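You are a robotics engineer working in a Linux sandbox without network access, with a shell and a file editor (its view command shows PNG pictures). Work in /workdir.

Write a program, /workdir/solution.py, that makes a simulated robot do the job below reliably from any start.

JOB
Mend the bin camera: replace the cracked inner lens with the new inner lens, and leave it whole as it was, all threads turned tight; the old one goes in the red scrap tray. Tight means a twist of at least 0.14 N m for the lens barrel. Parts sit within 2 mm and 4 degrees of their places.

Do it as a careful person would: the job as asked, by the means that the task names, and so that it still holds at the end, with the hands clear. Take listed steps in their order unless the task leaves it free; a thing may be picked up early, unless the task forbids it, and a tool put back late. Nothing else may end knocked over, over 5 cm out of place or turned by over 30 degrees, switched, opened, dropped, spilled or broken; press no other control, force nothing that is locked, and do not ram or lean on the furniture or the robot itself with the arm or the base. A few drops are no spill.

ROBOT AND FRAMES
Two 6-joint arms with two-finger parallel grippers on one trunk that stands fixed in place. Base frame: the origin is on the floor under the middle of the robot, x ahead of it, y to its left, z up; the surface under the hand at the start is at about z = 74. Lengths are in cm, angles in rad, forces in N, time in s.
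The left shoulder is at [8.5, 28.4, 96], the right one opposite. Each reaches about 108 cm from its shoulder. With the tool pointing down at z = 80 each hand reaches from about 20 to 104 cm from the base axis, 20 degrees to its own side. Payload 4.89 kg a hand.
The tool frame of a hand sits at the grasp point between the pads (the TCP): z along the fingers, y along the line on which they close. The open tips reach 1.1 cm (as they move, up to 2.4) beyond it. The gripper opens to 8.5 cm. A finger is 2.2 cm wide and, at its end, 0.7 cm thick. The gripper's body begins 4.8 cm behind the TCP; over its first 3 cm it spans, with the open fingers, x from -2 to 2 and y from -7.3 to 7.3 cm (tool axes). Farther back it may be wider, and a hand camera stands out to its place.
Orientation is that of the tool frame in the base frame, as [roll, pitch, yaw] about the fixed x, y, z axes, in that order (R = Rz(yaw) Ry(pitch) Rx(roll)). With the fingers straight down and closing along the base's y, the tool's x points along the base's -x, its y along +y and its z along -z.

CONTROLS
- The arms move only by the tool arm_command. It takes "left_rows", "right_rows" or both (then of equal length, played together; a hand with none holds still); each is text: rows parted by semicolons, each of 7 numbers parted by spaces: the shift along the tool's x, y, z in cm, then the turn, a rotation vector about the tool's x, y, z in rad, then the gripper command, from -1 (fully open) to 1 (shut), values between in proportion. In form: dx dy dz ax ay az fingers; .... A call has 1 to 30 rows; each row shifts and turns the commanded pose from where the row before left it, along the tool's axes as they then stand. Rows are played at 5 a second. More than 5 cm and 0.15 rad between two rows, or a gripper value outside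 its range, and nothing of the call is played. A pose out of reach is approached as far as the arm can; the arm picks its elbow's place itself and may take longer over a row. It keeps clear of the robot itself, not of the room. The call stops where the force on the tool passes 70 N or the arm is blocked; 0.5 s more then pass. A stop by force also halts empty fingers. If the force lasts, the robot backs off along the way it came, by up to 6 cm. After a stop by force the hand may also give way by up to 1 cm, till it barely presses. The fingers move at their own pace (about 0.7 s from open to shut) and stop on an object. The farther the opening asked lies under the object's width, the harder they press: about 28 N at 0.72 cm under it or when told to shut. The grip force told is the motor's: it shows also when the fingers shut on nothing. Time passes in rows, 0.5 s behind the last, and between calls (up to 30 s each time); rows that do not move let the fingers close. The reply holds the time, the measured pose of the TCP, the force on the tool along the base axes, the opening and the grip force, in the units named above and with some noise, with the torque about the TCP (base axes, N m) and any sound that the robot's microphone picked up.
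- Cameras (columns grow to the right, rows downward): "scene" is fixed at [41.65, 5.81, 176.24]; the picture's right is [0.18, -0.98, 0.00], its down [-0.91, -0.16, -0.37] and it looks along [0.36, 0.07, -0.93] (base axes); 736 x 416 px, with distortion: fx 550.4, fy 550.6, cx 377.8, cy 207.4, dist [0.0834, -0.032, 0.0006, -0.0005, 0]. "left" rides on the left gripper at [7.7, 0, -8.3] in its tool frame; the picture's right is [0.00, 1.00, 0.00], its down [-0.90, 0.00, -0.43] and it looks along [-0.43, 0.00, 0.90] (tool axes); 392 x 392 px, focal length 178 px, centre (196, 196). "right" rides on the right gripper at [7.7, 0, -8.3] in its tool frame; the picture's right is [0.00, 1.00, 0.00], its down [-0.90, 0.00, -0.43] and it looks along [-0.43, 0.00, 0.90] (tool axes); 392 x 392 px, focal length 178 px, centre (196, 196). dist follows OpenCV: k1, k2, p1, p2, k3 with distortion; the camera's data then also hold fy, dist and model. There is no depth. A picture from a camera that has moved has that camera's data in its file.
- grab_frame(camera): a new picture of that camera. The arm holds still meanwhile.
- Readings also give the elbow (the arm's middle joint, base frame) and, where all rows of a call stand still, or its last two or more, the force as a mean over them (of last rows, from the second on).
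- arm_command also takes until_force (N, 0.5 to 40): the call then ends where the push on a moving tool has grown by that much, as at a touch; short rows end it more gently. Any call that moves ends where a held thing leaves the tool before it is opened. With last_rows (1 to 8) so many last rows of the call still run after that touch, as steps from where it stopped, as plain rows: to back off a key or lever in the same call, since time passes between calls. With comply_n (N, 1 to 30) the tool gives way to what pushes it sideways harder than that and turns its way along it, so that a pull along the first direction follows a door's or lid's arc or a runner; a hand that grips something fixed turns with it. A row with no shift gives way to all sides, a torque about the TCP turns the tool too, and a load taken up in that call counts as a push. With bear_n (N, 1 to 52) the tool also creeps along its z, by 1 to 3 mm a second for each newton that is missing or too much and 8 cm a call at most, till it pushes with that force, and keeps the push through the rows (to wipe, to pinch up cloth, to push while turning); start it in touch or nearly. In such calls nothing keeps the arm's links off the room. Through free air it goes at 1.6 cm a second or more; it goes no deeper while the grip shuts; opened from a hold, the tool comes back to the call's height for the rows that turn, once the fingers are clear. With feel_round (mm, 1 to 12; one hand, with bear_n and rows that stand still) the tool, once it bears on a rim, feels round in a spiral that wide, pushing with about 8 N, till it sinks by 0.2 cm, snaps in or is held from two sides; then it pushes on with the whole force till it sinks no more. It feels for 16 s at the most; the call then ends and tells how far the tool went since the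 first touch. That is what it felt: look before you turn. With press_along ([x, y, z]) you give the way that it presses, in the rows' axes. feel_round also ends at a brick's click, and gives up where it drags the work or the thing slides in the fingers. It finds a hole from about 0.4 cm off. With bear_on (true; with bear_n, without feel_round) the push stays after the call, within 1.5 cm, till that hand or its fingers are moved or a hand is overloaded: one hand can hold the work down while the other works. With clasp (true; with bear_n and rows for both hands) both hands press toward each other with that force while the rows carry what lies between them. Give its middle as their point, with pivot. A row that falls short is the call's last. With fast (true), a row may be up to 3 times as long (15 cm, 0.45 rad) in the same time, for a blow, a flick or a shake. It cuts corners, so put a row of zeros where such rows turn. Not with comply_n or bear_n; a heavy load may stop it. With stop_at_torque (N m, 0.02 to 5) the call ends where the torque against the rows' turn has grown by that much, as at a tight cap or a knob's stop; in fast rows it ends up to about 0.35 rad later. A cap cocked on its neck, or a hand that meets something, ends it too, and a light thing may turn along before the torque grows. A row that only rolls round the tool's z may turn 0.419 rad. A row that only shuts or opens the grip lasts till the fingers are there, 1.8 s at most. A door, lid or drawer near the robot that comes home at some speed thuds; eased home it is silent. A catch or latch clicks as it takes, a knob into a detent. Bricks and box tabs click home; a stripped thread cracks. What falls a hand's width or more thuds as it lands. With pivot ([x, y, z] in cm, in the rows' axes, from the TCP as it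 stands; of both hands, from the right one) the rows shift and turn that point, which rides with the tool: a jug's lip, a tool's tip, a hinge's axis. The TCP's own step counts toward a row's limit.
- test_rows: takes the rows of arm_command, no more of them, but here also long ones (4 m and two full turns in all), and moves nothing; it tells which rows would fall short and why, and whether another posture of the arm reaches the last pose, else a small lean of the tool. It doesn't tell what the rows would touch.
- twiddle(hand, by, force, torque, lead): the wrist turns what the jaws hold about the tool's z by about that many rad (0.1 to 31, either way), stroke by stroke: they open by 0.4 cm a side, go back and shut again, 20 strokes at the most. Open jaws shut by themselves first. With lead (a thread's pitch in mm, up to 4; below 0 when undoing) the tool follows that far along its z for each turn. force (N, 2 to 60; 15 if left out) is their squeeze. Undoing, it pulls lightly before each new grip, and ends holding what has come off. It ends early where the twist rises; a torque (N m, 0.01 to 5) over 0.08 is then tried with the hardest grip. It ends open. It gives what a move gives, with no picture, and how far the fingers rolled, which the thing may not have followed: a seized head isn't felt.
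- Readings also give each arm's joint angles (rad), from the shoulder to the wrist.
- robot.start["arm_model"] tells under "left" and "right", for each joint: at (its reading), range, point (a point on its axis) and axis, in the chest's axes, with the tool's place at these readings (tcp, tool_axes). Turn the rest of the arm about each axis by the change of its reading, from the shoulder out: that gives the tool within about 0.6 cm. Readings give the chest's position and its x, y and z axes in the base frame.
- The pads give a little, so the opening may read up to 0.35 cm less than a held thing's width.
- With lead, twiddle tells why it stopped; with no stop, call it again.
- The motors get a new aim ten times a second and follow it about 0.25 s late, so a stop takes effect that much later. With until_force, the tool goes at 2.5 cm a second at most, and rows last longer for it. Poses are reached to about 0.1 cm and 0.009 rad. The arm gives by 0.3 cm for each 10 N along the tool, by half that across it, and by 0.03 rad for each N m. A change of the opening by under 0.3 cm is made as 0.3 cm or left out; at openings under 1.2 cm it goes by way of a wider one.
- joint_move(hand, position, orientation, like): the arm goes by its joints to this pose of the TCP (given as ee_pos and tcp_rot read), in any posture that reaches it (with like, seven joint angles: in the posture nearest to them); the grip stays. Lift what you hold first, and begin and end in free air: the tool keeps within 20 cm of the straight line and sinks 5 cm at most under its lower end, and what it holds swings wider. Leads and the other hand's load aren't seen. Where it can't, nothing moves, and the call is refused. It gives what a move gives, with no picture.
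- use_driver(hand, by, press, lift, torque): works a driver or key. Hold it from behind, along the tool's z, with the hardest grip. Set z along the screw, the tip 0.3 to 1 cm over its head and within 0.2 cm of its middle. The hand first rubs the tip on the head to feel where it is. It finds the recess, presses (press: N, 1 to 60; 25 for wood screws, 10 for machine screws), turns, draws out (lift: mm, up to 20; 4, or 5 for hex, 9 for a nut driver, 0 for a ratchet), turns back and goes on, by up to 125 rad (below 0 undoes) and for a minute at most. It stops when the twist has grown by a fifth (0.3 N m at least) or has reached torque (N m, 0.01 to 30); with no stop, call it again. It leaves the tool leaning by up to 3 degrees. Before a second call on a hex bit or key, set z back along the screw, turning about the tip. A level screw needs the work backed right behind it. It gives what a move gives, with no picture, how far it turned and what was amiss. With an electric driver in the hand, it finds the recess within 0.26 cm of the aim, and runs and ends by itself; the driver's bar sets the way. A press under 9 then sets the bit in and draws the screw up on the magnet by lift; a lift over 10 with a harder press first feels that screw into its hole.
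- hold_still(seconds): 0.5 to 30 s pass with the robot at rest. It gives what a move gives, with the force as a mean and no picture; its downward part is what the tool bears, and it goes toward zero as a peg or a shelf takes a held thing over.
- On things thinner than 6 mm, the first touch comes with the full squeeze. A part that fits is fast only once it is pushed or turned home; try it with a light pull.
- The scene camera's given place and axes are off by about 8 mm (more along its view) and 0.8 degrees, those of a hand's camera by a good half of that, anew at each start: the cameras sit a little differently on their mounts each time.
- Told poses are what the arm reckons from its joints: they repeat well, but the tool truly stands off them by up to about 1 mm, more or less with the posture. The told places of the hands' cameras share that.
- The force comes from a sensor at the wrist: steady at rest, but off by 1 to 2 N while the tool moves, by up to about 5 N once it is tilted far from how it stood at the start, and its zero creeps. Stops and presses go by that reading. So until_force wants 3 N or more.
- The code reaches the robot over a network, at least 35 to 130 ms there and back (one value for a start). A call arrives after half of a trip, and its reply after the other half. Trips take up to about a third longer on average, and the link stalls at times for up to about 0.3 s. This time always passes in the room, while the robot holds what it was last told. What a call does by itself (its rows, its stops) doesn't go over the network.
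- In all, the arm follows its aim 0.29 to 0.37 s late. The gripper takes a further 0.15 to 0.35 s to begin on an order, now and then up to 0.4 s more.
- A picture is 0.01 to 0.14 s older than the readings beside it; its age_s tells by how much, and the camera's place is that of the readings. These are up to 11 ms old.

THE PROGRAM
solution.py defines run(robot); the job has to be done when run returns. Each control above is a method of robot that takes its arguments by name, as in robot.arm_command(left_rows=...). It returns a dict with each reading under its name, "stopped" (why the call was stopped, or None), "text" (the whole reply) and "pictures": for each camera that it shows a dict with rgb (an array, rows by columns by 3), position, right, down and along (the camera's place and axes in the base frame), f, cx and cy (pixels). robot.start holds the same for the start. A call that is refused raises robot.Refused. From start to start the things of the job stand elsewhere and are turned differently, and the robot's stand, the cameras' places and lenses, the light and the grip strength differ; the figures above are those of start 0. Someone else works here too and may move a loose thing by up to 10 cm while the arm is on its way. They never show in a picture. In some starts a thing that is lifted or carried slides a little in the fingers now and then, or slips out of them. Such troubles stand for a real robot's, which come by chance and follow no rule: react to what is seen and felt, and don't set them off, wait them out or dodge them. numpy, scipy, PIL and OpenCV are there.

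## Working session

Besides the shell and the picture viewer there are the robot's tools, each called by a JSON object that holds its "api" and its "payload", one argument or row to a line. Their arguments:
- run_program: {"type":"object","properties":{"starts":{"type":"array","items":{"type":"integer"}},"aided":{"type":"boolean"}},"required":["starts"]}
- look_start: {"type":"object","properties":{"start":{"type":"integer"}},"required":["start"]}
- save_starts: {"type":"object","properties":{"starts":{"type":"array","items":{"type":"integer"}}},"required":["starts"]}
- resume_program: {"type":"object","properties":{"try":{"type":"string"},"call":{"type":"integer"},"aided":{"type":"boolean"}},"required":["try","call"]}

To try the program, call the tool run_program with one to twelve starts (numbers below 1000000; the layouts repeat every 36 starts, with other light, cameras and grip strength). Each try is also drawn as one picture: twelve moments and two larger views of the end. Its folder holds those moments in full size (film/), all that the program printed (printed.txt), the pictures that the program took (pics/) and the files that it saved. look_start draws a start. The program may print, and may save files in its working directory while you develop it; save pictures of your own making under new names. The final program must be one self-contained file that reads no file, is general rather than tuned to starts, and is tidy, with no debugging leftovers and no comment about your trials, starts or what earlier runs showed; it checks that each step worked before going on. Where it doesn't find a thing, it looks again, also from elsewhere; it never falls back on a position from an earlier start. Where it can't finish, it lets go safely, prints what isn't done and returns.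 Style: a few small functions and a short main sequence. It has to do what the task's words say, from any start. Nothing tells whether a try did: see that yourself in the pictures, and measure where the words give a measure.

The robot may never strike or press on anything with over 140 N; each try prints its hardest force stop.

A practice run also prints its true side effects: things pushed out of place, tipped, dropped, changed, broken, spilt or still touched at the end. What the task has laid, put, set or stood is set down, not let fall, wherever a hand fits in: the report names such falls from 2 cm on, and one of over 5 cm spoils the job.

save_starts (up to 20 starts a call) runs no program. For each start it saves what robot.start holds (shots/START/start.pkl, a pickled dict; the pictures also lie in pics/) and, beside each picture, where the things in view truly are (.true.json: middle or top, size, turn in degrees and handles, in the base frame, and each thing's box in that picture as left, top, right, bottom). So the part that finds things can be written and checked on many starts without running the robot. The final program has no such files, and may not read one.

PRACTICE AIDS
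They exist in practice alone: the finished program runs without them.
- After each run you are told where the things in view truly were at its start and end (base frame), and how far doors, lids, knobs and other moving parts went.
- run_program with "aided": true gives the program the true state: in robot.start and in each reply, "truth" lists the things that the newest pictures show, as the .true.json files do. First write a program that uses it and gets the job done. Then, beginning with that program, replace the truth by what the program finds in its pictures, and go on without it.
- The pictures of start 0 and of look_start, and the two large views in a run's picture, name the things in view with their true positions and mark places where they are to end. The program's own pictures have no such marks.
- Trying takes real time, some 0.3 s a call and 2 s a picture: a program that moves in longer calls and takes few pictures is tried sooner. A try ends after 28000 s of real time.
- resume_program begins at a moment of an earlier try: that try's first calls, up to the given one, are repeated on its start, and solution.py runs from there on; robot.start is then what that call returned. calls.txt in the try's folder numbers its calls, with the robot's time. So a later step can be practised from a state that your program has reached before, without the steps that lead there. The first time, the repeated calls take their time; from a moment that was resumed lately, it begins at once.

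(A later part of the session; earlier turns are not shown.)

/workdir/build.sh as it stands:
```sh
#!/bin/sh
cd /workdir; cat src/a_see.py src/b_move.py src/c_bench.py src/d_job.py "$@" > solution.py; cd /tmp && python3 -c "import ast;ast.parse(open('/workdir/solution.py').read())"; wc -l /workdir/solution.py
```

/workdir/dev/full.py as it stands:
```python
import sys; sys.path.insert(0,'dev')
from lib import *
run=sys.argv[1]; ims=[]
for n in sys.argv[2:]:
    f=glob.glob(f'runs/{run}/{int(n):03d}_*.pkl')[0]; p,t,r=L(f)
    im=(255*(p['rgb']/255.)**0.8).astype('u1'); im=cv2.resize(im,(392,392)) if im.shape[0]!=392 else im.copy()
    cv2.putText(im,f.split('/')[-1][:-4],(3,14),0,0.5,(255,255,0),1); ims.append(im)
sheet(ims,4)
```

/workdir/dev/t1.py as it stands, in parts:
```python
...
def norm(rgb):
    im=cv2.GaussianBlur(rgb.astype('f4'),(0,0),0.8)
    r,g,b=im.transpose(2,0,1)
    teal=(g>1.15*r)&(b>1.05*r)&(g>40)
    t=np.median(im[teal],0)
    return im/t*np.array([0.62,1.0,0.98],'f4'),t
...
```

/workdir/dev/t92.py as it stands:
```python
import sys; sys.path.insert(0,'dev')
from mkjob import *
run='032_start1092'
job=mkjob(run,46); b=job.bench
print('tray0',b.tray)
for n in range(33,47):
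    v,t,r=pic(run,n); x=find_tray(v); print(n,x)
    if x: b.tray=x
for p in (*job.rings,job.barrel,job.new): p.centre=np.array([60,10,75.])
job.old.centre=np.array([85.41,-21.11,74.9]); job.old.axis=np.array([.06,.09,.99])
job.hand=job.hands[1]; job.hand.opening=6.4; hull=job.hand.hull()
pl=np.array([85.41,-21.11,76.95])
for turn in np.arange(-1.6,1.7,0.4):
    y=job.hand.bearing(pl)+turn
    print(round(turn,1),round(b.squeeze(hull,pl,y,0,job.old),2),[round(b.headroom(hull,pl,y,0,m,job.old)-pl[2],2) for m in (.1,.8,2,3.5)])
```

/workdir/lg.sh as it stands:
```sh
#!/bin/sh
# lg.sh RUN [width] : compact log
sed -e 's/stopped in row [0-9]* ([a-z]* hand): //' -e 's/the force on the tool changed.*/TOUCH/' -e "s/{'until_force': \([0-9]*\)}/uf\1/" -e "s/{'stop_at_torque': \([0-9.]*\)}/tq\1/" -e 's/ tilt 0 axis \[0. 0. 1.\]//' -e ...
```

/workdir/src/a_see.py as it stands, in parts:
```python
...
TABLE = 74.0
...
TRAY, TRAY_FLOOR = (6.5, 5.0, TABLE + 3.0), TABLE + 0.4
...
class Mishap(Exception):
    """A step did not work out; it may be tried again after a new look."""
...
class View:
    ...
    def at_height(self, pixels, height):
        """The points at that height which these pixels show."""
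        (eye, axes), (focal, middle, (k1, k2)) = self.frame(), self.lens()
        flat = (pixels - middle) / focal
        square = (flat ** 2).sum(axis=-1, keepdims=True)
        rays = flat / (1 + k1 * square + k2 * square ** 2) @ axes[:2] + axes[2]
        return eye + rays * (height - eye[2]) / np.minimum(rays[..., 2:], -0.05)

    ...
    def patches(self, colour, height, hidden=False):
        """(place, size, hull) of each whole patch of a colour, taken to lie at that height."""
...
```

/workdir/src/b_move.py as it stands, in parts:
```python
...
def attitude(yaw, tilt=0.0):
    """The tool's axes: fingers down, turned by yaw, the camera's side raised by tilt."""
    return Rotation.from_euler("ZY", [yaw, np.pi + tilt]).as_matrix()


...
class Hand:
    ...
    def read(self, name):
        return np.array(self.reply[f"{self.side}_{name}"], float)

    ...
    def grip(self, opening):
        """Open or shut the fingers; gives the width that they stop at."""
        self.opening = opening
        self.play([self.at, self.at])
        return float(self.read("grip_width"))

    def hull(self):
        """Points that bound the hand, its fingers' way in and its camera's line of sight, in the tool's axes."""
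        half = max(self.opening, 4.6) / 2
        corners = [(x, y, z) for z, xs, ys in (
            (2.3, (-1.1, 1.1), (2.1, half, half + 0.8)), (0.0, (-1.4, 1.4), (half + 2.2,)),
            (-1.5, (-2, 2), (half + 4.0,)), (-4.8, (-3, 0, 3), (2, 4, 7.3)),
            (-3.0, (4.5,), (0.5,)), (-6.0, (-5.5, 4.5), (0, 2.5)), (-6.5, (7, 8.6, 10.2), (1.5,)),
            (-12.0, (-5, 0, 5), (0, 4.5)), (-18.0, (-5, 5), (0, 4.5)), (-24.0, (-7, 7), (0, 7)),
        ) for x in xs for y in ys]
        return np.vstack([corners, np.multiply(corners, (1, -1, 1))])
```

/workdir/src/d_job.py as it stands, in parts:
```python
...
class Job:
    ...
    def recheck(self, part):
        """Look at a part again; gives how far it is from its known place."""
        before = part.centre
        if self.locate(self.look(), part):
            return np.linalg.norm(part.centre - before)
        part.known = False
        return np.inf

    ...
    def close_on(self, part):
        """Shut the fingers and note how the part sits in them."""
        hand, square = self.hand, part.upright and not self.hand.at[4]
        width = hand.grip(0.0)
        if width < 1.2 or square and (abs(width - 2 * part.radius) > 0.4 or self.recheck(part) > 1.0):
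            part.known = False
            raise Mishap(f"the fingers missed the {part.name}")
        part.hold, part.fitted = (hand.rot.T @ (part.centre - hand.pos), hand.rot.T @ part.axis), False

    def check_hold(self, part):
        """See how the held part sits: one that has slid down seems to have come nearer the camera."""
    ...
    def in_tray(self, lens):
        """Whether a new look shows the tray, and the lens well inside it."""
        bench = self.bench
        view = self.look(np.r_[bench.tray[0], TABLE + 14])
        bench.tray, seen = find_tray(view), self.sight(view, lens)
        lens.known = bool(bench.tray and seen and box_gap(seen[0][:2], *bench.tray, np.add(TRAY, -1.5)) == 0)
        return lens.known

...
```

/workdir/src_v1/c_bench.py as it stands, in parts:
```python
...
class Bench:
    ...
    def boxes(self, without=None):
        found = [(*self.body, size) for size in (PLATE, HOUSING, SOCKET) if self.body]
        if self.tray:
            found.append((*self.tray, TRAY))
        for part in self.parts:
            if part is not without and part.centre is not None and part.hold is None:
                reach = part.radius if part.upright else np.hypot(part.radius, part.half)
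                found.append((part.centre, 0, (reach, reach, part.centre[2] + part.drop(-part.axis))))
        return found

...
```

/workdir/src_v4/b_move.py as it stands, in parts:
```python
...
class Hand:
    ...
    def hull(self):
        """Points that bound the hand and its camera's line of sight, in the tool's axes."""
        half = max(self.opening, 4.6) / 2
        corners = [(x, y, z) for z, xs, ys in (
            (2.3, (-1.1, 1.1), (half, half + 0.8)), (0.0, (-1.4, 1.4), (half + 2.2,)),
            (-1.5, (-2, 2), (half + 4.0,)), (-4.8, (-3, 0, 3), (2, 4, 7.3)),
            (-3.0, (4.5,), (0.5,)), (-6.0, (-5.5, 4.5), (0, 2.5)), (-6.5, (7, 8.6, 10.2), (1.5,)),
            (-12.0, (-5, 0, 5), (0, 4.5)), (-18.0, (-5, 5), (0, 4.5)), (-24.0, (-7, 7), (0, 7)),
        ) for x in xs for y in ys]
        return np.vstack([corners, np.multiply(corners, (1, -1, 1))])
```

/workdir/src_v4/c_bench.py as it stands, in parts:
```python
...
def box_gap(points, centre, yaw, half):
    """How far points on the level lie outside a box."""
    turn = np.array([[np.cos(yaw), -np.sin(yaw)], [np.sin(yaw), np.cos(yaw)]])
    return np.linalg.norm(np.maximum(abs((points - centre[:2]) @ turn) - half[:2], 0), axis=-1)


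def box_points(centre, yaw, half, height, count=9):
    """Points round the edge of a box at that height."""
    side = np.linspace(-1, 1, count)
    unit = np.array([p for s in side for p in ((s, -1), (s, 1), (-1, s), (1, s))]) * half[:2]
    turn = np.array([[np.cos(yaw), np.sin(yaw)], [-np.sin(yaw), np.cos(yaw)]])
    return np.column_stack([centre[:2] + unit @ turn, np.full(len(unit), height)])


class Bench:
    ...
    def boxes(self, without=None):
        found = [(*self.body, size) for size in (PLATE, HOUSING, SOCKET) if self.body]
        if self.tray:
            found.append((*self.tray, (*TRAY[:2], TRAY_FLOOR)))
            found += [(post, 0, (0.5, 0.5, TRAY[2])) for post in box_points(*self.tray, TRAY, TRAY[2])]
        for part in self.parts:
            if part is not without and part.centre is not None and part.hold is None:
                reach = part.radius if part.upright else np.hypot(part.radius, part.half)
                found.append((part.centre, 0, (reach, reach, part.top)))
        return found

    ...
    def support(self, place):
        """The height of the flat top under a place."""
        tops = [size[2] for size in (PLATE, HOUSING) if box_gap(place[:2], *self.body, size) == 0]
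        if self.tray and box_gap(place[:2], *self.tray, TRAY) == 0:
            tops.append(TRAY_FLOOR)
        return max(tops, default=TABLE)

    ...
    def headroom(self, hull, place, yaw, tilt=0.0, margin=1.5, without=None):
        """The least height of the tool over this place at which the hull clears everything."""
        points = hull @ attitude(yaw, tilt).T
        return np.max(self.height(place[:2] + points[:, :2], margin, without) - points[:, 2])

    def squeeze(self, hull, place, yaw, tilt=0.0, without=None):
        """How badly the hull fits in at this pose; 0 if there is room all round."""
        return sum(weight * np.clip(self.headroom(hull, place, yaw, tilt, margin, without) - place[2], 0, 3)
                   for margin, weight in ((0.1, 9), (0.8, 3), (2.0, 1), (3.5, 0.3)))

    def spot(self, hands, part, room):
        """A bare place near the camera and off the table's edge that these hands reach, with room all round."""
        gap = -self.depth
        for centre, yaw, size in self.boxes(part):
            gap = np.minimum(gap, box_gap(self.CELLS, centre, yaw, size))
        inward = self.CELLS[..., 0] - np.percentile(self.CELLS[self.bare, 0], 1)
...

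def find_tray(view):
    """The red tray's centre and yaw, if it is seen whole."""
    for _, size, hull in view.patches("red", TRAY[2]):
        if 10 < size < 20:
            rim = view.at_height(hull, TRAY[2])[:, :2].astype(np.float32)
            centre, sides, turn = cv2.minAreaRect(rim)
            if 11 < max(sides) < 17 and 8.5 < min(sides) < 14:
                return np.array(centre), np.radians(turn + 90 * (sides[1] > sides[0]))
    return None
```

View /workdir/pics/v.png

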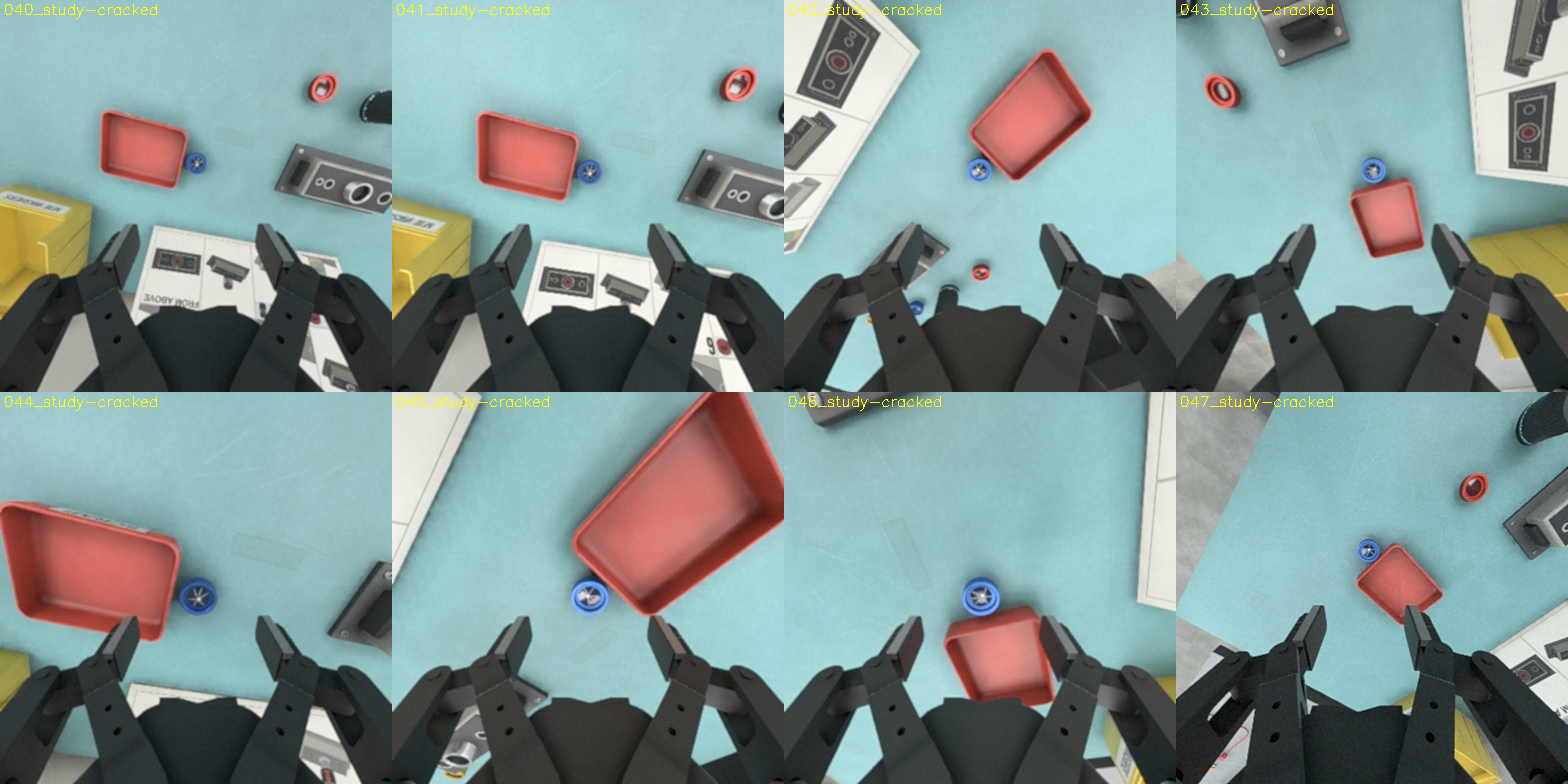

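```bash
cd /workdir && grep -h "until_force': 3" runs/01[5-9]*/log.txt runs/02*/log.txt runs/03[01]*/log.txt | sed 's/.* w \([0-9.]*\).*/\1/' | awk '{printf "%.2f\n", int($1*20+0.5)/20}' | sort -n | uniq -c | tr '\n' ';'; echo; grep -H "until_force': 3" runs/01[5-9]*/log.txt runs/02*/log.txt runs/03[01]*/log.txt | grep -E " w (3\.[6-9][5-9]|3\.[7-9]|4\.[0-2]|4\.[7-9]|5\.)" | cut -c1-150
python3 - <<'EOF'
def sub(f,a,b):
    s=open(f).read(); assert s.count(a)==1,(f,a,s.count(a)); open(f,'w').write(s.replace(a,b))
C='/workdir/src/c_bench.py'
sub(C,'''            rim = view.at_height(hull, TRAY[2])[:, :2].astype(np.float32)
            centre, sides, turn = cv2.minAreaRect(rim)
            if 11 < max(sides) < 17 and 8.5 < min(sides) < 14:
''','''            rim, foot = (view.at_height(hull, z)[:, :2].astype(np.float32) for z in (TRAY[2], TABLE))
            centre, sides, turn = cv2.minAreaRect(cv2.intersectConvexConvex(rim, foot)[1])
            print(np.round(sides,1),end='') if 0 else 0
            if 11 < max(sides) < 17 and 8.5 < min(sides) < 14:
''')
EOF
python3 dev/trayerr.py
```

```text
      1 0.00;      1 2.00;      1 2.45;      2 3.45;     13 3.50;    296 3.55;    391 3.60;      1 3.65;      1 3.75;      1 3.90;     36 4.45;     60 4.50;     47 4.55;     18 4.60;      1 6.65;      1 6.70;
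runs/023_start1013/log.txt: 263  541.3      > r {'until_force': 3} [75.46, -20.14, 77.51] F [-0.3, -0.3, 0.6] Mz 0.04 w 3.73 stopped in row 23 (right 
runs/031_start1084/log.txt: 222  445.6      > r {'until_force': 3} [60.08, -32.03, 76.99] F [-0.6, -0.1, 0.4] Mz -0.01 w 3.88 stopped in row 13 (right
('calibrate', 3) 1 [0.34 0.34 0.34] [0.69 0.69 0.69]
('calibrate', 4) 4 [0.67 1.65 2.02] [0.26 1.15 1.49]
('study', 0) 249 [0.15 0.22 0.28] [ 0.23  0.84 80.8 ]
('study', 1) 147 [0.18 0.34 0.54] [ 0.86 80.45 80.98]
('study', 2) 33 [0.34 0.59 0.62] [0.49 1.19 5.4 ]
('study', 3) 11 [0.37 0.68 0.71] [0.32 1.05 1.08]
('study', 4) 17 [0.71 0.83 1.04] [0.66 1.9  2.67]
('study', 5) 2 [1.01 1.28 1.35] [0.74 1.29 1.42]
('survey', 4) 4 [1.2  1.47 1.57] [1.01 1.63 1.84]
[None, 0.5, 0.3] [None, 0.3, 0.2] [None, 1.1, 1.6] [None, 0.5, 0.9] [None, 0.2, 0.8] [1.4, 0.7, None] [1.2, 0.3, 1.2] [None, 0.5, 3.8] [None, 0.4, None] [None, 0.4, 1.4] [None, 0.4, 0.2] [None, 1.1, 1.8] [None, 0.5, 0.7] [None, 0.4, 1.2] [None, 1.0, 1.3] [None, 0.2, 0.5] [0.5, None, 1.5] [None, 0.4, 0.8] [None, 1.5, 1.5] [None, 0.4, 0.7] [1.5, 0.7, 1.5] [None, 0.5, 1.2] [0.6, 1.0, 1.1] [None, 0.7, 1.9] [None, 0.7, 1.3] [None, 0.5, 1.3] [None, 0.3, 1.1] [None, 0.2, 1.9] [None, 2.0, 1.2] [None, 0.6, 1.1] [0.8, 0.8, 0.8] [0.3, 1.0, 1.7] [None, 0.6, 3.4] [None, 0.6, 2.5] [None, None, 0.4] [None, 1.0, 0.8] 
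```

```bash
cd /workdir && python3 - <<'EOF'
def sub(f,a,b):
    s=open(f).read(); assert s.count(a)==1,(f,a,s.count(a)); open(f,'w').write(s.replace(a,b))
B,C,D='src/b_move.py','src/c_bench.py','src/d_job.py'
s=open(C).read(); i=s.index('def find_tray')
open(C,'w').write(s[:i]+'''def find_tray(view):
    """The red tray's centre and yaw, if it is seen whole: it covers the same ground at its rim and at its foot."""
    for _, size, hull in view.patches("red", TRAY[2]):
        rim, foot = (view.at_height(hull, height)[:, :2].astype(np.float32) for height in (TRAY[2], TABLE))
        area, ground = cv2.intersectConvexConvex(rim, foot) if 10 < size < 20 else (0, None)
        if area > 80:
            centre, sides, turn = cv2.minAreaRect(ground)
            if 11 < max(sides) < 16 and 8.5 < min(sides) < 13:
                return np.array(centre), np.radians(turn + 90 * (sides[1] > sides[0]))
    return None
''')
sub(B,'''"""Points that bound the hand, its fingers' way in and its camera's line of sight, in the tool's axes."""''','''"""Points that bound the hand and its camera's line of sight, in the tool's axes."""''')
sub(B,"(2.3, (-1.1, 1.1), (2.1, half, half + 0.8))","(2.3, (-1.1, 1.1), (half, half + 0.8))")
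sub(C,'''    """How far points on the level lie outside a box."""
    turn = np.array([[np.cos(yaw), -np.sin(yaw)], [np.sin(yaw), np.cos(yaw)]])
    return np.linalg.norm(np.maximum(abs((points - centre[:2]) @ turn) - half[:2], 0), axis=-1)
''','''    """How far points on the level lie outside a box; below 0 inside it."""
    turn = np.array([[np.cos(yaw), -np.sin(yaw)], [np.sin(yaw), np.cos(yaw)]])
    past = abs((points - centre[:2]) @ turn) - half[:2]
    return np.linalg.norm(np.maximum(past, 0), axis=-1) + np.minimum(past.max(axis=-1), 0)
''')
sub(C,'''            found.append((*self.tray, (*TRAY[:2], TRAY_FLOOR)))
            found += [(post, 0, (0.5, 0.5, TRAY[2])) for post in box_points(*self.tray, TRAY, TRAY[2])]
''','''            found.append((*self.tray, TRAY))
''')
sub(C,"if box_gap(place[:2], *self.body, size) == 0]","if box_gap(place[:2], *self.body, size) < 0]")
sub(C,"box_gap(place[:2], *self.tray, TRAY) == 0:","box_gap(place[:2], *self.tray, TRAY) < 0:")
sub(C,'''        """How badly the hull fits in at this pose; 0 if there is room all round."""
        return sum(weight * np.clip(self.headroom(hull, place, yaw, tilt, margin, without) - place[2], 0, 3)
                   for margin, weight in ((0.1, 9), (0.8, 3), (2.0, 1), (3.5, 0.3)))
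''','''        """How badly the hull fits in at this pose; 0 if there is room all round."""
        cost = sum(weight * np.clip(self.headroom(hull, place, yaw, tilt, margin, without) - place[2], 0, 3)
                   for margin, weight in ((0.1, 9), (0.8, 3), (2.0, 1), (3.5, 0.3)))
        if self.tray:  # both fingers have to keep to the same side of its wall
            tips = place + hull[hull[:, 2] > 2] @ attitude(yaw, tilt).T
            side = np.sign(box_gap(place[:2], *self.tray, TRAY))
            cost += 30 * max(1.0 - (side * box_gap(tips[:, :2], *self.tray, TRAY)).min(), 0)
        return cost
''')
sub(D,"box_gap(seen[0][:2], *bench.tray, np.add(TRAY, -1.5)) == 0)","box_gap(seen[0][:2], *bench.tray, TRAY) < -1)")
sub(D,'''        width = hand.grip(0.0)
        if width < 1.2 or square and (abs(width - 2 * part.radius) > 0.4 or self.recheck(part) > 1.0):
            part.known = False
            raise Mishap(f"the fingers missed the {part.name}")
''','''        width = hand.grip(0.0)
        extra = width - 2 * part.radius
        if width < 1.2 or 0.15 < extra < 1.5 or square and (abs(extra) > 0.4 or self.recheck(part) > 1.0):
            part.known = False
            hand.grip(2 * part.radius + 1.2)
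            raise Mishap(f"the fingers did not close on the {part.name} alone")
''')
EOF
grep -n "box_gap" src/*.py; ./build.sh dev/harness.py dev/chaos_tray.py; python3 dev/t92.py | sed 's/np.float64//g' | tail -12
```

```text
src/c_bench.py:38:def box_gap(points, centre, yaw, half):
src/c_bench.py:72:            clear |= box_gap(self.CELLS, centre, yaw, size) < (3 if size[0] > 5 else 0.7)
src/c_bench.py:96:            top = np.where(box_gap(points, centre, yaw, size) < margin, np.maximum(top, size[2]), top)
src/c_bench.py:101:        tops = [size[2] for size in (PLATE, HOUSING) if box_gap(place[:2], *self.body, size) < 0]
src/c_bench.py:102:        if self.tray and box_gap(place[:2], *self.tray, TRAY) < 0:
src/c_bench.py:133:            side = np.sign(box_gap(place[:2], *self.tray, TRAY))
src/c_bench.py:134:            cost += 30 * max(1.0 - (side * box_gap(tips[:, :2], *self.tray, TRAY)).min(), 0)
src/c_bench.py:141:            gap = np.minimum(gap, box_gap(self.CELLS, centre, yaw, size))
src/d_job.py:413:        lens.known = bool(bench.tray and seen and box_gap(seen[0][:2], *bench.tray, TRAY) < -1)
1244 /workdir/solution.py
44 None
45 None
46 (array([ 85.82, -30.07]), (1.5625138958047502))
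-1.6 26.7 [(-0.65), (2.35), (2.35), (2.35)]
-1.2 85.52 [(2.35), (2.35), (2.35), (2.35)]
-0.8 107.74 [(2.35), (2.35), (2.35), (2.35)]
-0.4 111.01 [(2.35), (2.35), (2.35), (2.35)]
-0.0 112.13 [(2.35), (2.35), (2.35), (2.35)]
0.4 102.44 [(2.35), (2.35), (2.35), (2.35)]
0.8 74.63 [(2.35), (2.35), (2.35), (2.35)]
1.2 5.05 [(-0.65), (0.05), (2.35), (2.35)]
1.6 32.95 [(-0.65), (2.35), (2.35), (2.35)]
```

```bash
cd /workdir && python3 - <<'EOF'
def sub(f,a,b):
    s=open(f).read(); assert s.count(a)==1,(f,a,s.count(a)); open(f,'w').write(s.replace(a,b))
D='src/d_job.py'
sub(D,'''        width = hand.grip(0.0)
        extra = width - 2 * part.radius
''','''        opening, width = hand.opening, hand.grip(0.0)
        extra = width - 2 * part.radius
''')
sub(D,"hand.grip(2 * part.radius + 1.2)\n            raise","hand.grip(opening)\n            raise")
EOF
./build.sh dev/harness.py dev/chaos_tray.py
```

```text
1244 /workdir/solution.py
```

{"api": "run_program", "payload": {
  "starts": [1089,1092,1093,1094,1095,1099,1100,1101,1102,1103,1104,1105],
  "aided": true
}}

```text
start 1089: the program ran to its end; ended at 1567 s after 746 calls; force stops 0; side effects: none; picture: runs/033_start1089/film.png
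truly, at the start (base frame, cm): inner lens middle [85.1, 27.7, 74.9], turned 45.0 degrees; light filter middle [87.5, 5.0, 84.1], turned -90.0 degrees; lens barrel middle [87.5, 5.0, 82.0], turned -90.0 degrees; red scrap tray top [90.5, -30.0, 74.4], turned 90.0 degrees
truly, at the end (base frame, cm): light filter middle [87.5, 5.0, 84.1], turned -148.0 degrees; lens barrel middle [87.5, 5.0, 82.0], turned 133.0 degrees; cracked inner lens middle [91.0, -30.0, 75.3], turned 45.0 degrees; red scrap tray top [90.9, -29.9, 74.4], turned 89.0 degrees
The new lens is fitted, the barrel is tight and the cracked lens is in the tray.

start 1092: the program ran to its end; ended at 754 s after 393 calls; force stops 0; side effects: none; picture: runs/033_start1092/film.png
truly, at the start (base frame, cm): inner lens middle [72.5, 12.8, 74.9], turned 30.0 degrees; light filter middle [82.5, 5.0, 84.1], turned -90.0 degrees; lens barrel middle [82.5, 5.0, 82.0], turned -90.0 degrees; red scrap tray top [85.5, -30.0, 74.4], turned 90.0 degrees
truly, at the end (base frame, cm): light filter middle [82.5, 5.1, 84.1], turned -78.0 degrees; lens barrel middle [82.5, 5.0, 82.0], turned 121.0 degrees; cracked inner lens middle [85.6, -30.0, 75.3], turned 56.0 degrees; red scrap tray top [85.5, -30.0, 74.4], turned 90.0 degrees
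The new lens is fitted, the barrel is tight and the cracked lens is in the tray.

start 1093: the program ran to its end; ended at 624 s after 342 calls; force stops 0; side effects: none; picture: runs/033_start1093/film.png
truly, at the start (base frame, cm): inner lens middle [65.0, 31.7, 74.9], turned -148.0 degrees; light filter middle [72.5, 5.0, 84.1], turned -90.0 degrees; lens barrel middle [72.5, 5.0, 82.0], turned -90.0 degrees; red scrap tray top [75.5, -30.0, 74.4], turned 90.0 degrees; scrap tray middle [75.5, -30.0, 75.5], turned -90.0 degrees
truly, at the end (base frame, cm): light filter middle [72.5, 5.0, 84.1], turned -125.0 degrees; lens barrel middle [72.5, 5.0, 82.0], turned 120.0 degrees; cracked inner lens middle [75.7, -30.0, 75.3], turned -121.0 degrees; red scrap tray top [75.5, -30.0, 74.4], turned 90.0 degrees
The new lens is fitted, the barrel is tight and the cracked lens is in the tray.

start 1094: the program ran to its end; ended at 1063 s after 538 calls; force stops 1, the hardest at 81 N; side effects: cm cracked was dropped, not set down; picture: runs/033_start1094/film.png
truly, at the start (base frame, cm): inner lens middle [78.8, 27.1, 74.9], turned -55.0 degrees; light filter middle [82.5, 10.0, 84.1], turned -90.0 degrees; lens barrel middle [82.5, 10.0, 82.0], turned -90.0 degrees; red scrap tray top [85.5, -25.0, 74.4], turned 90.0 degrees
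truly, at the end (base frame, cm): light filter middle [82.5, 10.0, 84.1], turned -113.0 degrees; lens barrel middle [82.5, 10.0, 82.0], turned -87.0 degrees; cracked inner lens middle [83.4, -21.2, 75.3], turned 8.0 degrees; red scrap tray top [85.5, -25.0, 74.4], turned 90.0 degrees
The new lens is fitted, the barrel is tight and the cracked lens is in the tray.

start 1095: the program ran to its end; ended at 671 s after 339 calls; force stops 0; side effects: none; picture: runs/033_start1095/film.png
truly, at the start (base frame, cm): inner lens middle [63.6, 29.3, 74.9], turned -3.0 degrees; light filter middle [72.5, 5.0, 84.1], turned -90.0 degrees; lens barrel middle [72.5, 5.0, 82.0], turned -90.0 degrees; red scrap tray top [75.5, -30.0, 74.4], turned 90.0 degrees; scrap tray middle [75.5, -30.0, 75.5], turned -90.0 degrees
truly, at the end (base frame, cm): light filter middle [72.5, 5.0, 84.1], turned -124.0 degrees; lens barrel middle [72.5, 5.0, 82.0], turned 127.0 degrees
The new lens is fitted, the barrel is tight and the cracked lens is in the tray.

start 1099: the program ran to its end; ended at 644 s after 338 calls; force stops 0; side effects: none; picture: runs/033_start1099/film.png
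truly, at the start (base frame, cm): inner lens middle [83.8, 7.3, 74.9], turned -68.0 degrees; light filter middle [77.5, 5.0, 84.1], turned -90.0 degrees; lens barrel middle [77.5, 5.0, 82.0], turned -90.0 degrees; red scrap tray top [80.5, -30.0, 74.4], turned 90.0 degrees
truly, at the end (base frame, cm): light filter middle [77.5, 5.0, 84.1], turned -98.0 degrees; lens barrel middle [77.5, 5.0, 82.0], turned 126.0 degrees; cracked inner lens middle [80.9, -30.1, 75.3], turned -178.0 degrees; red scrap tray top [80.5, -30.1, 74.4], turned 90.0 degrees
The new lens is fitted, the barrel is tight and the cracked lens is in the tray.

start 1100: the program ran to its end; ended at 806 s after 426 calls; force stops 0; side effects: none; picture: runs/033_start1100/film.png
truly, at the start (base frame, cm): inner lens middle [59.6, 6.5, 74.9], turned 149.0 degrees; light filter middle [72.5, 10.0, 84.1], turned -90.0 degrees; lens barrel middle [72.5, 10.0, 82.0], turned -90.0 degrees; red scrap tray top [75.5, -25.0, 74.4], turned 90.0 degrees; scrap tray middle [75.5, -25.0, 75.5], turned -90.0 degrees
truly, at the end (base frame, cm): light filter middle [72.5, 9.9, 84.1], turned -101.0 degrees; lens barrel middle [72.5, 10.0, 82.0], turned 95.0 degrees; cracked inner lens middle [75.6, -25.0, 75.3], turned -92.0 degrees; red scrap tray top [75.5, -25.0, 74.4], turned 90.0 degrees
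The new lens is fitted, the barrel is tight and the cracked lens is in the tray.

start 1101: the program ran to its end; ended at 656 s after 341 calls; force stops 0; side effects: none; picture: runs/033_start1101/film.png
truly, at the start (base frame, cm): inner lens middle [58.7, 14.7, 74.9], turned -156.0 degrees; light filter middle [72.5, 5.0, 84.1], turned -90.0 degrees; lens barrel middle [72.5, 5.0, 82.0], turned -90.0 degrees; red scrap tray top [75.5, -30.0, 74.4], turned 90.0 degrees; scrap tray middle [75.5, -30.0, 75.5], turned -90.0 degrees
truly, at the end (base frame, cm): light filter middle [72.5, 5.0, 84.1], turned -78.0 degrees; lens barrel middle [72.5, 5.0, 82.0], turned 125.0 degrees; cracked inner lens middle [75.5, -30.0, 75.3], turned 109.0 degrees; red scrap tray top [75.5, -30.0, 74.4], turned 90.0 degrees
The new lens is fitted, the barrel is tight and the cracked lens is in the tray.

start 1102: the program ran to its end; ended at 1490 s after 740 calls; force stops 0; side effects: none; picture: runs/033_start1102/film.png
truly, at the start (base frame, cm): inner lens middle [71.8, 14.5, 74.9], turned 76.0 degrees; light filter middle [82.5, 5.0, 84.1], turned -90.0 degrees; lens barrel middle [82.5, 5.0, 82.0], turned -90.0 degrees; red scrap tray top [85.5, -30.0, 74.4], turned 90.0 degrees
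truly, at the end (base frame, cm): light filter middle [82.5, 5.0, 84.1], turned -80.0 degrees; lens barrel middle [82.5, 5.0, 82.0], turned 56.0 degrees; cracked inner lens middle [85.6, -30.1, 75.3], turned 31.0 degrees; red scrap tray top [85.5, -30.0, 74.4], turned 90.0 degrees
The new lens is fitted, the barrel is tight and the cracked lens is in the tray.

start 1103: the program ran to its end; ended at 632 s after 346 calls; force stops 0; side effects: none; picture: runs/033_start1103/film.png
truly, at the start (base frame, cm): inner lens middle [79.1, 15.8, 74.9], turned -89.0 degrees; light filter middle [72.5, 0.0, 84.1], turned -90.0 degrees; lens barrel middle [72.5, 0.0, 82.0], turned -90.0 degrees; red scrap tray top [75.5, -35.0, 74.4], turned 90.0 degrees
truly, at the end (base frame, cm): light filter middle [72.5, 0.0, 84.1], turned -136.0 degrees; lens barrel middle [72.5, 0.0, 82.0], turned 127.0 degrees; cracked inner lens middle [75.7, -35.0, 75.3], turned -16.0 degrees; red scrap tray top [75.5, -35.0, 74.4], turned 90.0 degrees; scrap tray middle [75.5, -35.0, 75.5], turned -90.0 degrees
The new lens is fitted, the barrel is tight and the cracked lens is in the tray.

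start 1104: the program ran to its end; ended at 1194 s after 608 calls; force stops 0; side effects: none; picture: runs/033_start1104/film.png
truly, at the start (base frame, cm): inner lens middle [82.4, 11.8, 74.9], turned -158.0 degrees; light filter middle [87.5, -5.0, 84.1], turned -90.0 degrees; lens barrel middle [87.5, -5.0, 82.0], turned -90.0 degrees; red scrap tray top [90.5, -40.0, 74.4], turned 90.0 degrees
truly, at the end (base frame, cm): inner lens middle [87.5, -5.0, 80.2], turned -119.0 degrees; light filter middle [87.6, -5.0, 84.1], turned -61.0 degrees; lens barrel middle [87.5, -5.0, 82.0], turned 124.0 degrees; cracked inner lens middle [90.6, -40.2, 75.3], turned -132.0 degrees; red scrap tray top [90.5, -40.1, 74.4], turned 90.0 degrees
The new lens is fitted, the barrel is tight and the cracked lens is in the tray.

start 1105: the program ran to its end; ended at 641 s after 360 calls; force stops 0; side effects: none; picture: runs/033_start1105/film.png
truly, at the start (base frame, cm): inner lens middle [76.0, 23.2, 74.9], turned 19.0 degrees; light filter middle [77.5, 0.0, 84.1], turned -90.0 degrees; lens barrel middle [77.5, 0.0, 82.0], turned -90.0 degrees; red scrap tray top [80.5, -35.0, 74.4], turned 90.0 degrees; scrap tray middle [80.5, -35.0, 75.5], turned -90.0 degrees
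truly, at the end (base frame, cm): inner lens middle [77.5, 0.0, 80.2], turned -2.0 degrees; light filter middle [77.5, 0.0, 84.1], turned 76.0 degrees; lens barrel middle [77.5, 0.0, 82.0], turned 126.0 degrees; cracked inner lens middle [80.7, -35.0, 75.3], turned -35.0 degrees; red scrap tray top [80.5, -35.0, 74.4], turned 90.0 degrees
The new lens is fitted, the barrel is tight and the cracked lens is in the tray.
```

```bash
cd /workdir; ./lg.sh 033_start1094 230 | sed -n '/DROP/,$p' | grep -v "study\|free_hand\|take_stock\|approach\|scrap [lr]" | grep -v "see#.*away 0" | head -90; ./lg.sh 033_start1095 200 | grep "see#.*cracked" | tail -2
```

```text
 214 400.5 DROP cracked lens row 19 of 21 tilt 0.0
 215 406.4 !! Mishap dev drop
 238 453.5 = #53 miss 0.11 err [-0.02 0.03 0.09] true [83.4 -21.2 75.3] tilt 0 axis [0.04 -0.01 1. ] 
 257 498.6 = #60 miss 0.14 err [-0.04 0.03 0.06] true [83.4 -21.2 75.3] tilt 0 axis [0.05 -0.02 1. ] 
 258 501.2 grasp [83.36 -21.17 77.41] yaw-b 0.60 tilt 0.00
 262 511.2 > r uf5 [83.43, -21.15, 78.77] F [0.0, 0.1, 1.3] Mz 0.0 w 6.44 TOUCH
 282 554.1 = #67 miss 0.13 err [-0.04 0.04 0.08] true [83.4 -21.2 75.3] tilt 0 axis [0.06 -0.02 1. ] 
 283 556.1 grasp [83.36 -21.16 77.43] yaw-b 2.00 tilt 0.00
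 288 569.2 > r uf5 [83.33, -21.17, 78.86] F [-0.5, 0.6, 1.7] Mz 0.01 w 6.05 TOUCH
 308 614.1 = #74 miss 0.13 err [-0.04 0.05 0.07] true [83.4 -21.2 75.3] tilt 0 axis [0.06 -0.01 1. ] 
 309 616.0 grasp [83.36 -21.15 77.42] yaw-b 0.60 tilt 0.00
 313 626.0 > r uf5 [83.36, -21.11, 78.98] F [-0.6, 0.1, 1.5] Mz 0.01 w 5.42 TOUCH
 333 669.3 = #81 miss 0.17 err [-0.03 0.03 0.08] true [83.4 -21.2 75.3] tilt 0 axis [0.08 -0.03 1. ] 
 334 671.9 grasp [83.37 -21.17 77.43] yaw-b 2.00 tilt 0.00
 339 684.9 > r uf5 [83.33, -21.22, 79.1] F [0.0, 0.1, 1.1] Mz 0.01 w 4.83 TOUCH
 340 686.2 !! Mishap the cracked lens could not be got between the fingers
 343 692.3 build r
 343 692.3 take_off_barrel r
 343 692.3 seat r new lens
 346 702.5 grasp [78.68 27.31 76.92] yaw-b -0.40 tilt 0.00
 351 713.2 > l uf5 [78.74, 27.15, 76.93] F [-0.6, 0.1, 0.2] Mz -0.02 w 6.47 
 353 714.5 close_on l new lens
 355 716.2 lower_on l new lens [82.53 10.05 80.2 ] -0.4
 358 720.5 hold [0.02 0.01 2.12]
 361 726.9 > l uf4 [82.52, 10.07, 82.34] F [-0.6, 0.0, 0.6] Mz 0.0 w 3.57 TOUCH
 363 728.4 seat l iris ring
 364 730.1 grasp [75. -8.06 76.92] yaw-b 0.00 tilt 0.00
 370 739.0 > l uf5 [75.04, -8.07, 76.92] F [0.2, 0.3, 0.8] Mz 0.0 w 6.44 
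 372 740.3 close_on l iris ring
 374 742.1 lower_on l iris ring [82.53 10.05 81.5 ] -0.4
 377 746.5 hold [0.01 -0.01 2.04]
 380 752.8 > l uf4 [82.54, 10.0, 83.54] F [-0.2, -0.3, 0.6] Mz -0.01 w 3.57 TOUCH
 382 754.3 seat l outer lens
 383 756.0 grasp [70.01 0.04 76.92] yaw-b 1.60 tilt 0.00
 389 765.7 > l uf5 [69.99, -0.07, 76.88] F [-0.3, 0.7, 0.4] Mz 0.01 w 6.44 
 391 767.1 close_on l outer lens
 393 769.0 lower_on l outer lens [82.53 10.05 82.8 ] -0.4
 396 774.0 hold [-0.04 0.01 2.02]
 399 780.5 > l uf4 [82.48, 10.04, 84.83] F [-0.6, 0.5, 1.2] Mz -0.01 w 3.6 TOUCH
 401 782.2 seat l light filter
 402 783.7 grasp [71.04 19.97 76.92] yaw-b -0.80 tilt 0.00
 408 792.8 > l uf5 [71.12, 20.04, 76.95] F [-0.5, -0.2, 0.4] Mz -0.01 w 6.44 
 410 794.0 close_on l light filter
 412 795.2 lower_on l light filter [82.53 10.05 84.1 ] -0.4
 415 799.4 hold [-0.02 0.01 2.11]
 418 806.1 > l uf4 [82.52, 10.06, 86.15] F [-0.9, 0.6, 0.3] Mz -0.02 w 3.6 TOUCH
 420 807.8 screw_on l
 421 809.7 grasp [70.96 9.94 79.4 ] yaw-b 0.00 tilt 0.00
 425 814.4 see#103 lens barrel away inf miss 1.90 err [1.76 1.84 1.05] true [69.2 8.1 76.3] tilt 90 axis [0. 0. 1.] UNKNOWN
 445 856.7 = #110 miss 0.39 err [0. -0.04 -0. ] true [69.2 8.1 76.3] tilt 90 axis [0.13 0.99 -0.01] 
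 446 859.0 grasp [69.44 9.84 77.38] yaw-b -1.23 tilt 0.00
 449 865.8 > l uf5 [69.47, 9.82, 77.34] F [-1.3, 0.1, 0.4] Mz 0.0 w 7.03 
 450 866.9 close_on l lens barrel
 451 868.8 put_down l lens barrel [63. 10.] 1.31
 456 881.5 > l uf3 [62.87, 9.47, 79.88] F [0.1, 0.6, 2.2] Mz -0.06 w 4.48 TOUCH
 479 930.6 = #117 miss 0.54 err [0.04 0.02 -0.05] true [62.7 8.7 77.4] 
 480 932.4 grasp [62.74 8.72 79.4 ] yaw-b 0.00 tilt 0.00
 484 941.5 > l uf5 [62.72, 8.73, 79.47] F [0.0, 0.4, 0.1] Mz -0.01 w 7.46 
 486 942.8 close_on l lens barrel
 488 944.7 lower_on l lens barrel [82.53 10.05 82.5 ] 2.0
 491 952.0 hold [0.06 0. 2.11]
 494 962.0 > l uf4 [82.51, 10.06, 84.55] F [-1.0, 0.0, 0.8] Mz -0.03 w 4.55 TOUCH
 498 973.2 > l tq0.1 [82.49, 10.03, 84.48] F [-2.1, -3.0, 0.8] Mz 0.01 w 4.55 
 504 987.8 > l tq0.1 [82.58, 10.04, 84.46] F [-2.2, 0.5, 1.1] Mz -0.01 w 4.58 
 510 1003.6 > l tq0.1 [82.5, 10.02, 84.28] F [-0.7, 0.1, -0.2] Mz 0.01 w 4.55 
 516 1018.2 > l tq0.1 [82.46, 10.02, 84.24] F [-2.6, -1.8, 1.2] Mz 0.02 w 4.51 
 522 1032.8 > l tq0.1 [82.62, 10.07, 84.27] F [1.0, 1.5, 2.5] Mz 0.02 w 4.44 
 528 1043.9 > l tq0.1 [82.54, 10.06, 84.11] F [-0.4, 0.2, 0.9] Mz -0.17 w 4.51 the torque grew by the amount  
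 534 1051.7 withdraw l
 538 1063.2 END real 612 {'inner lens': ([82.5, 10.0, 80.2], 0), 'iris ring': ([82.5, 10.0, 81.5], 0), 'light filter': ([82.5, 10.0, 84.1], 0), 'lens barrel': ([82.5, 10.0, 82.0], 0), 'cracked inner lens': ([83.4, -21.2, 75.3], 0)
 186 380.6 see#42 cracked lens away 0.01 miss 0.07 err [-0.08 -0.05 -0.03] true [75.5 -17.8 74.9]
 194 396.0 see#45 cracked lens away 0.03 miss 0.04 err [-0.02 -0.02 -0.02] true [75.5 -30.2 75.3]
```

```bash
cd /workdir && ./lg.sh 033_start1094 260 | sed -n '1,/DROP/p' | sed -n '18,75p'; grep -n "force" runs/033_start1094/calls.txt | grep -v until | head
```

```text
  58 129.1 see#7 lens barrel away 0.06 miss 0.44 err [0.09 0.02 0.07] true [82.5 10. 90.3]
  58 129.1 hold [0. 0. 2.09]
  58 129.1 set_aside l lens barrel
  58 129.1 put_down l lens barrel [71. 10.]
  62 141.8 > l uf3 [70.99, 10.01, 79.45] F [-0.1, 0.0, 1.4] Mz 0.01 w 4.55 TOUCH
  64 143.3 see#8 lens barrel away 0.08 miss 0.17 err [-0.04 -0.06 -0.05] true [71. 10. 77.4]
  65 145.1 take_off_rings l
  65 145.1 calibrate l light filter
  76 168.5 = #12 miss 0.12 err [0.02 0.04 0. ] true [82.5 10. 84.1] [-0.157, -0.209, 0.37, -0.003, 0.003, 0.004]
  76 168.5 set_aside l light filter
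  76 168.5 approach l light filter left
  77 169.9 grasp [82.53 10.05 86.15] yaw-b 0.00 tilt 0.00
  80 172.9 see#13 light filter away 0.04 miss 0.05 err [-0. 0.07 0. ] true [82.5 10. 84.1]
  82 176.6 > l uf5 [82.49, 10.15, 86.11] F [-0.8, 0.4, 0.0] Mz 0.0 w 6.44 
  83 176.6 see#14 light filter away 0.03 miss 0.07 err [0.02 0.04 0. ] true [82.5 10. 84.1]
  84 177.9 close_on l light filter
  86 179.7 see#15 light filter away 0.02 miss 0.13 err [0.03 0.03 0. ] true [82.5 10. 84.1]
  86 179.7 put_down l light filter [71. 20.]
  90 188.6 > l uf3 [71.03, 19.99, 76.85] F [-0.6, 0.1, 0.2] Mz 0.01 w 3.57 TOUCH
  92 190.1 see#16 light filter away 0.04 miss 0.06 err [0.04 -0.03 -0.03] true [71. 20. 74.9]
  93 191.6 set_aside l outer lens
  93 191.6 approach l outer lens left
  94 192.9 grasp [82.53 10.05 84.85] yaw-b 0.00 tilt 0.00
  97 198.1 see#17 outer lens away 0.08 miss 0.07 err [-0.04 0. 0. ] true [82.5 10. 82.8]
  99 201.9 > l uf5 [82.52, 9.99, 84.86] F [0.1, -0.2, 0.3] Mz 0.0 w 6.44 
 100 201.9 see#18 outer lens away 0.03 miss 0.18 err [-0.04 0.04 0. ] true [82.5 10. 82.8]
 101 203.3 close_on l outer lens
 103 205.0 see#19 outer lens away 0.04 miss 0.24 err [-0. 0.02 0. ] true [82.5 10. 82.8]
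 103 205.0 put_down l outer lens [70. 0.]
 107 214.4 > l uf3 [70.02, 0.09, 76.88] F [-0.2, 0.4, 1.0] Mz 0.0 w 3.57 TOUCH
 109 216.1 see#20 outer lens away 0.02 miss 0.09 err [0.01 0.04 -0.03] true [70. 0. 74.9]
 110 217.6 set_aside l iris ring
 110 217.6 approach l iris ring left
 111 218.7 grasp [82.53 10.05 83.55] yaw-b 0.00 tilt 0.00
 114 224.1 see#21 iris ring away 0.02 miss 0.09 err [0.01 0.04 0. ] true [82.5 10. 81.5]
 116 227.7 > l uf5 [82.56, 10.02, 83.6] F [0.1, -0.1, 0.3] Mz 0.0 w 6.44 
 117 227.7 see#22 iris ring away 0.07 miss 0.07 err [0.07 0.02 0. ] true [82.5 10. 81.5]
 118 229.0 close_on l iris ring
 120 230.2 see#23 iris ring away 0.02 miss 0.09 err [0.09 0. 0. ] true [82.5 10. 81.5]
 120 230.2 put_down l iris ring [75. -8.]
 124 238.9 > l uf3 [75.01, -8.09, 76.84] F [-0.7, 0.0, 0.9] Mz 0.0 w 3.57 TOUCH
 126 240.4 see#24 iris ring away 0.06 miss 0.12 err [0.1 0.04 -0.03] true [74.9 -8.1 74.9]
 127 242.0 scrap l
 127 242.0 approach l cracked lens right
 128 243.1 grasp [82.53 10.05 82.25] yaw-b 0.00 tilt 0.00
 131 247.7 see#25 cracked lens away 0.02 miss 0.14 err [0.01 0.05 0. ] true [82.5 10. 80.2]
 133 251.3 > l uf5 [82.48, 10.03, 82.19] F [0.0, 0.5, 0.3] Mz 0.0 w 6.44 
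 134 251.3 see#26 cracked lens away 0.04 miss 0.09 err [-0.02 0.03 0. ] true [82.5 10. 80.2]
 135 252.6 close_on l cracked lens
 137 254.6 see#27 cracked lens away 0.01 miss 0.16 err [-0.01 0.02 0. ] true [82.5 10. 80.2]
 137 254.6 put_down l cracked lens [62. 15.] 0.0
 139 258.8 > l  [62.19, 15.04, 83.1] F [2.8, 2.0, 12.5] Mz 0.06 w 3.57 
 139 258.8 OFF 0.72 cm 0.011 rad
 140 260.1 > l  [62.47, 15.0, 82.99] F [-1.6, -0.7, 2.2] Mz -0.01 w 3.57 the force on the tool passed i 
 140 260.1 !! Mishap the force on the tool passed its limit at 81 N (the readings are from after the stop); the commanded pose is now the measured one
 140 260.1 free_hand l
 141 261.3 put_down l cracked lens [69. 29.] -0.04
 145 270.3 > l uf3 [68.95, 28.91, 76.96] F [0.4, -0.3, 1.1] Mz 0.01 w 3.57 TOUCH
```

```bash
cd /workdir && ./lg.sh 033_start1094 200 | sed -n '75,100p'; sed -n '138,147p' runs/033_start1094/calls.txt | cut -c1-900; python3 dev/full.py 033_start1094 1 8 24 27 28 29 30 31; ls runs/033_start1094/film
```

```text
 145 270.3 > l uf3 [68.95, 28.91, 76.96] F [0.4, -0.3, 1.1] Mz 0.01 w 3.57 TOUCH
 150 277.0 take_stock l
 150 277.0 study l cracked lens
 169 319.6 = #34 miss 0.12 err [0.03 0.05 -0.03] true [69. 29. 74.9] 
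 169 319.6 scrap l
 169 319.6 approach l cracked lens right
 170 322.6 grasp [69.03 29.05 76.92] yaw-b -0.40 tilt 0.00
 173 327.9 see#35 cracked lens away 0.07 miss 0.06 err [-0.02 0.1 -0.03] true [69. 29. 74.9]
 175 331.5 > l uf5 [68.98, 29.1, 76.91] F [-0.6, -0.2, 0.3] Mz 0.0 w 6.44 
 176 331.5 see#36 cracked lens away 0.02 miss 0.06 err [-0. 0.09 -0.03] true [69. 29. 74.9]
 177 332.8 close_on l cracked lens
 179 333.9 see#37 cracked lens away 0.02 miss 0.13 err [-0.03 0.09 -0.03] true [69. 29. 74.9]
 179 333.9 put_down l cracked lens [62. 15.] 0.0
 183 342.4 > l uf3 [61.99, 15.0, 76.93] F [-0.3, -0.1, 0.6] Mz 0.01 w 3.57 TOUCH
 185 343.9 see#38 cracked lens away 0.02 miss 0.10 err [-0.03 0.11 -0.03] true [62. 14.9 74.9]
 186 345.4 approach l cracked lens right
 188 354.4 calibrate r cracked lens
 203 387.2 = #42 miss 0.05 err [0.01 0.04 -0.03] true [62. 14.9 74.9] [0.046, -0.377, -0.779, -0.001, 0.001, 0.002]
 204 389.3 grasp [62.01 14.94 76.92] yaw-b -0.80 tilt 0.00
 206 391.8 see#43 cracked lens away 0.02 miss 0.04 err [-0.01 0.04 -0.03] true [62. 14.9 74.9]
 208 395.4 > r uf5 [62.04, 14.97, 76.9] F [-1.4, -0.7, 0.5] Mz 0.0 w 6.4 
 209 395.4 see#44 cracked lens away 0.04 miss 0.07 err [0.04 0.04 -0.03] true [62. 14.9 74.9]
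 210 396.7 close_on r cracked lens
 212 398.6 see#45 cracked lens away 0.04 miss 0.19 err [0.08 -0.04 -0.03] true [62. 15. 74.9] tilt 1 axis [0. 0. 1.]
 213 398.6 SPOKES [5, 6, 6]
 214 400.5 DROP cracked lens row 19 of 21 tilt 0.0
138 256.1 s arm_command
139 258.8 s arm_command
140 260.1 s arm_command
141 261.3 s arm_command
142 264.9 s arm_command
143 266.0 s arm_command
144 267.1 s arm_command
145 270.3 s arm_command
146 272.1 s arm_command
147 273.4 s arm_command
00_0s.png
01_45s.png
02_82s.png
03_121s.png
04_173s.png
05_243s.png
06_378s.png
07_525s.png
08_685s.png
09_802s.png
10_942s.png
11_1063s.png
```

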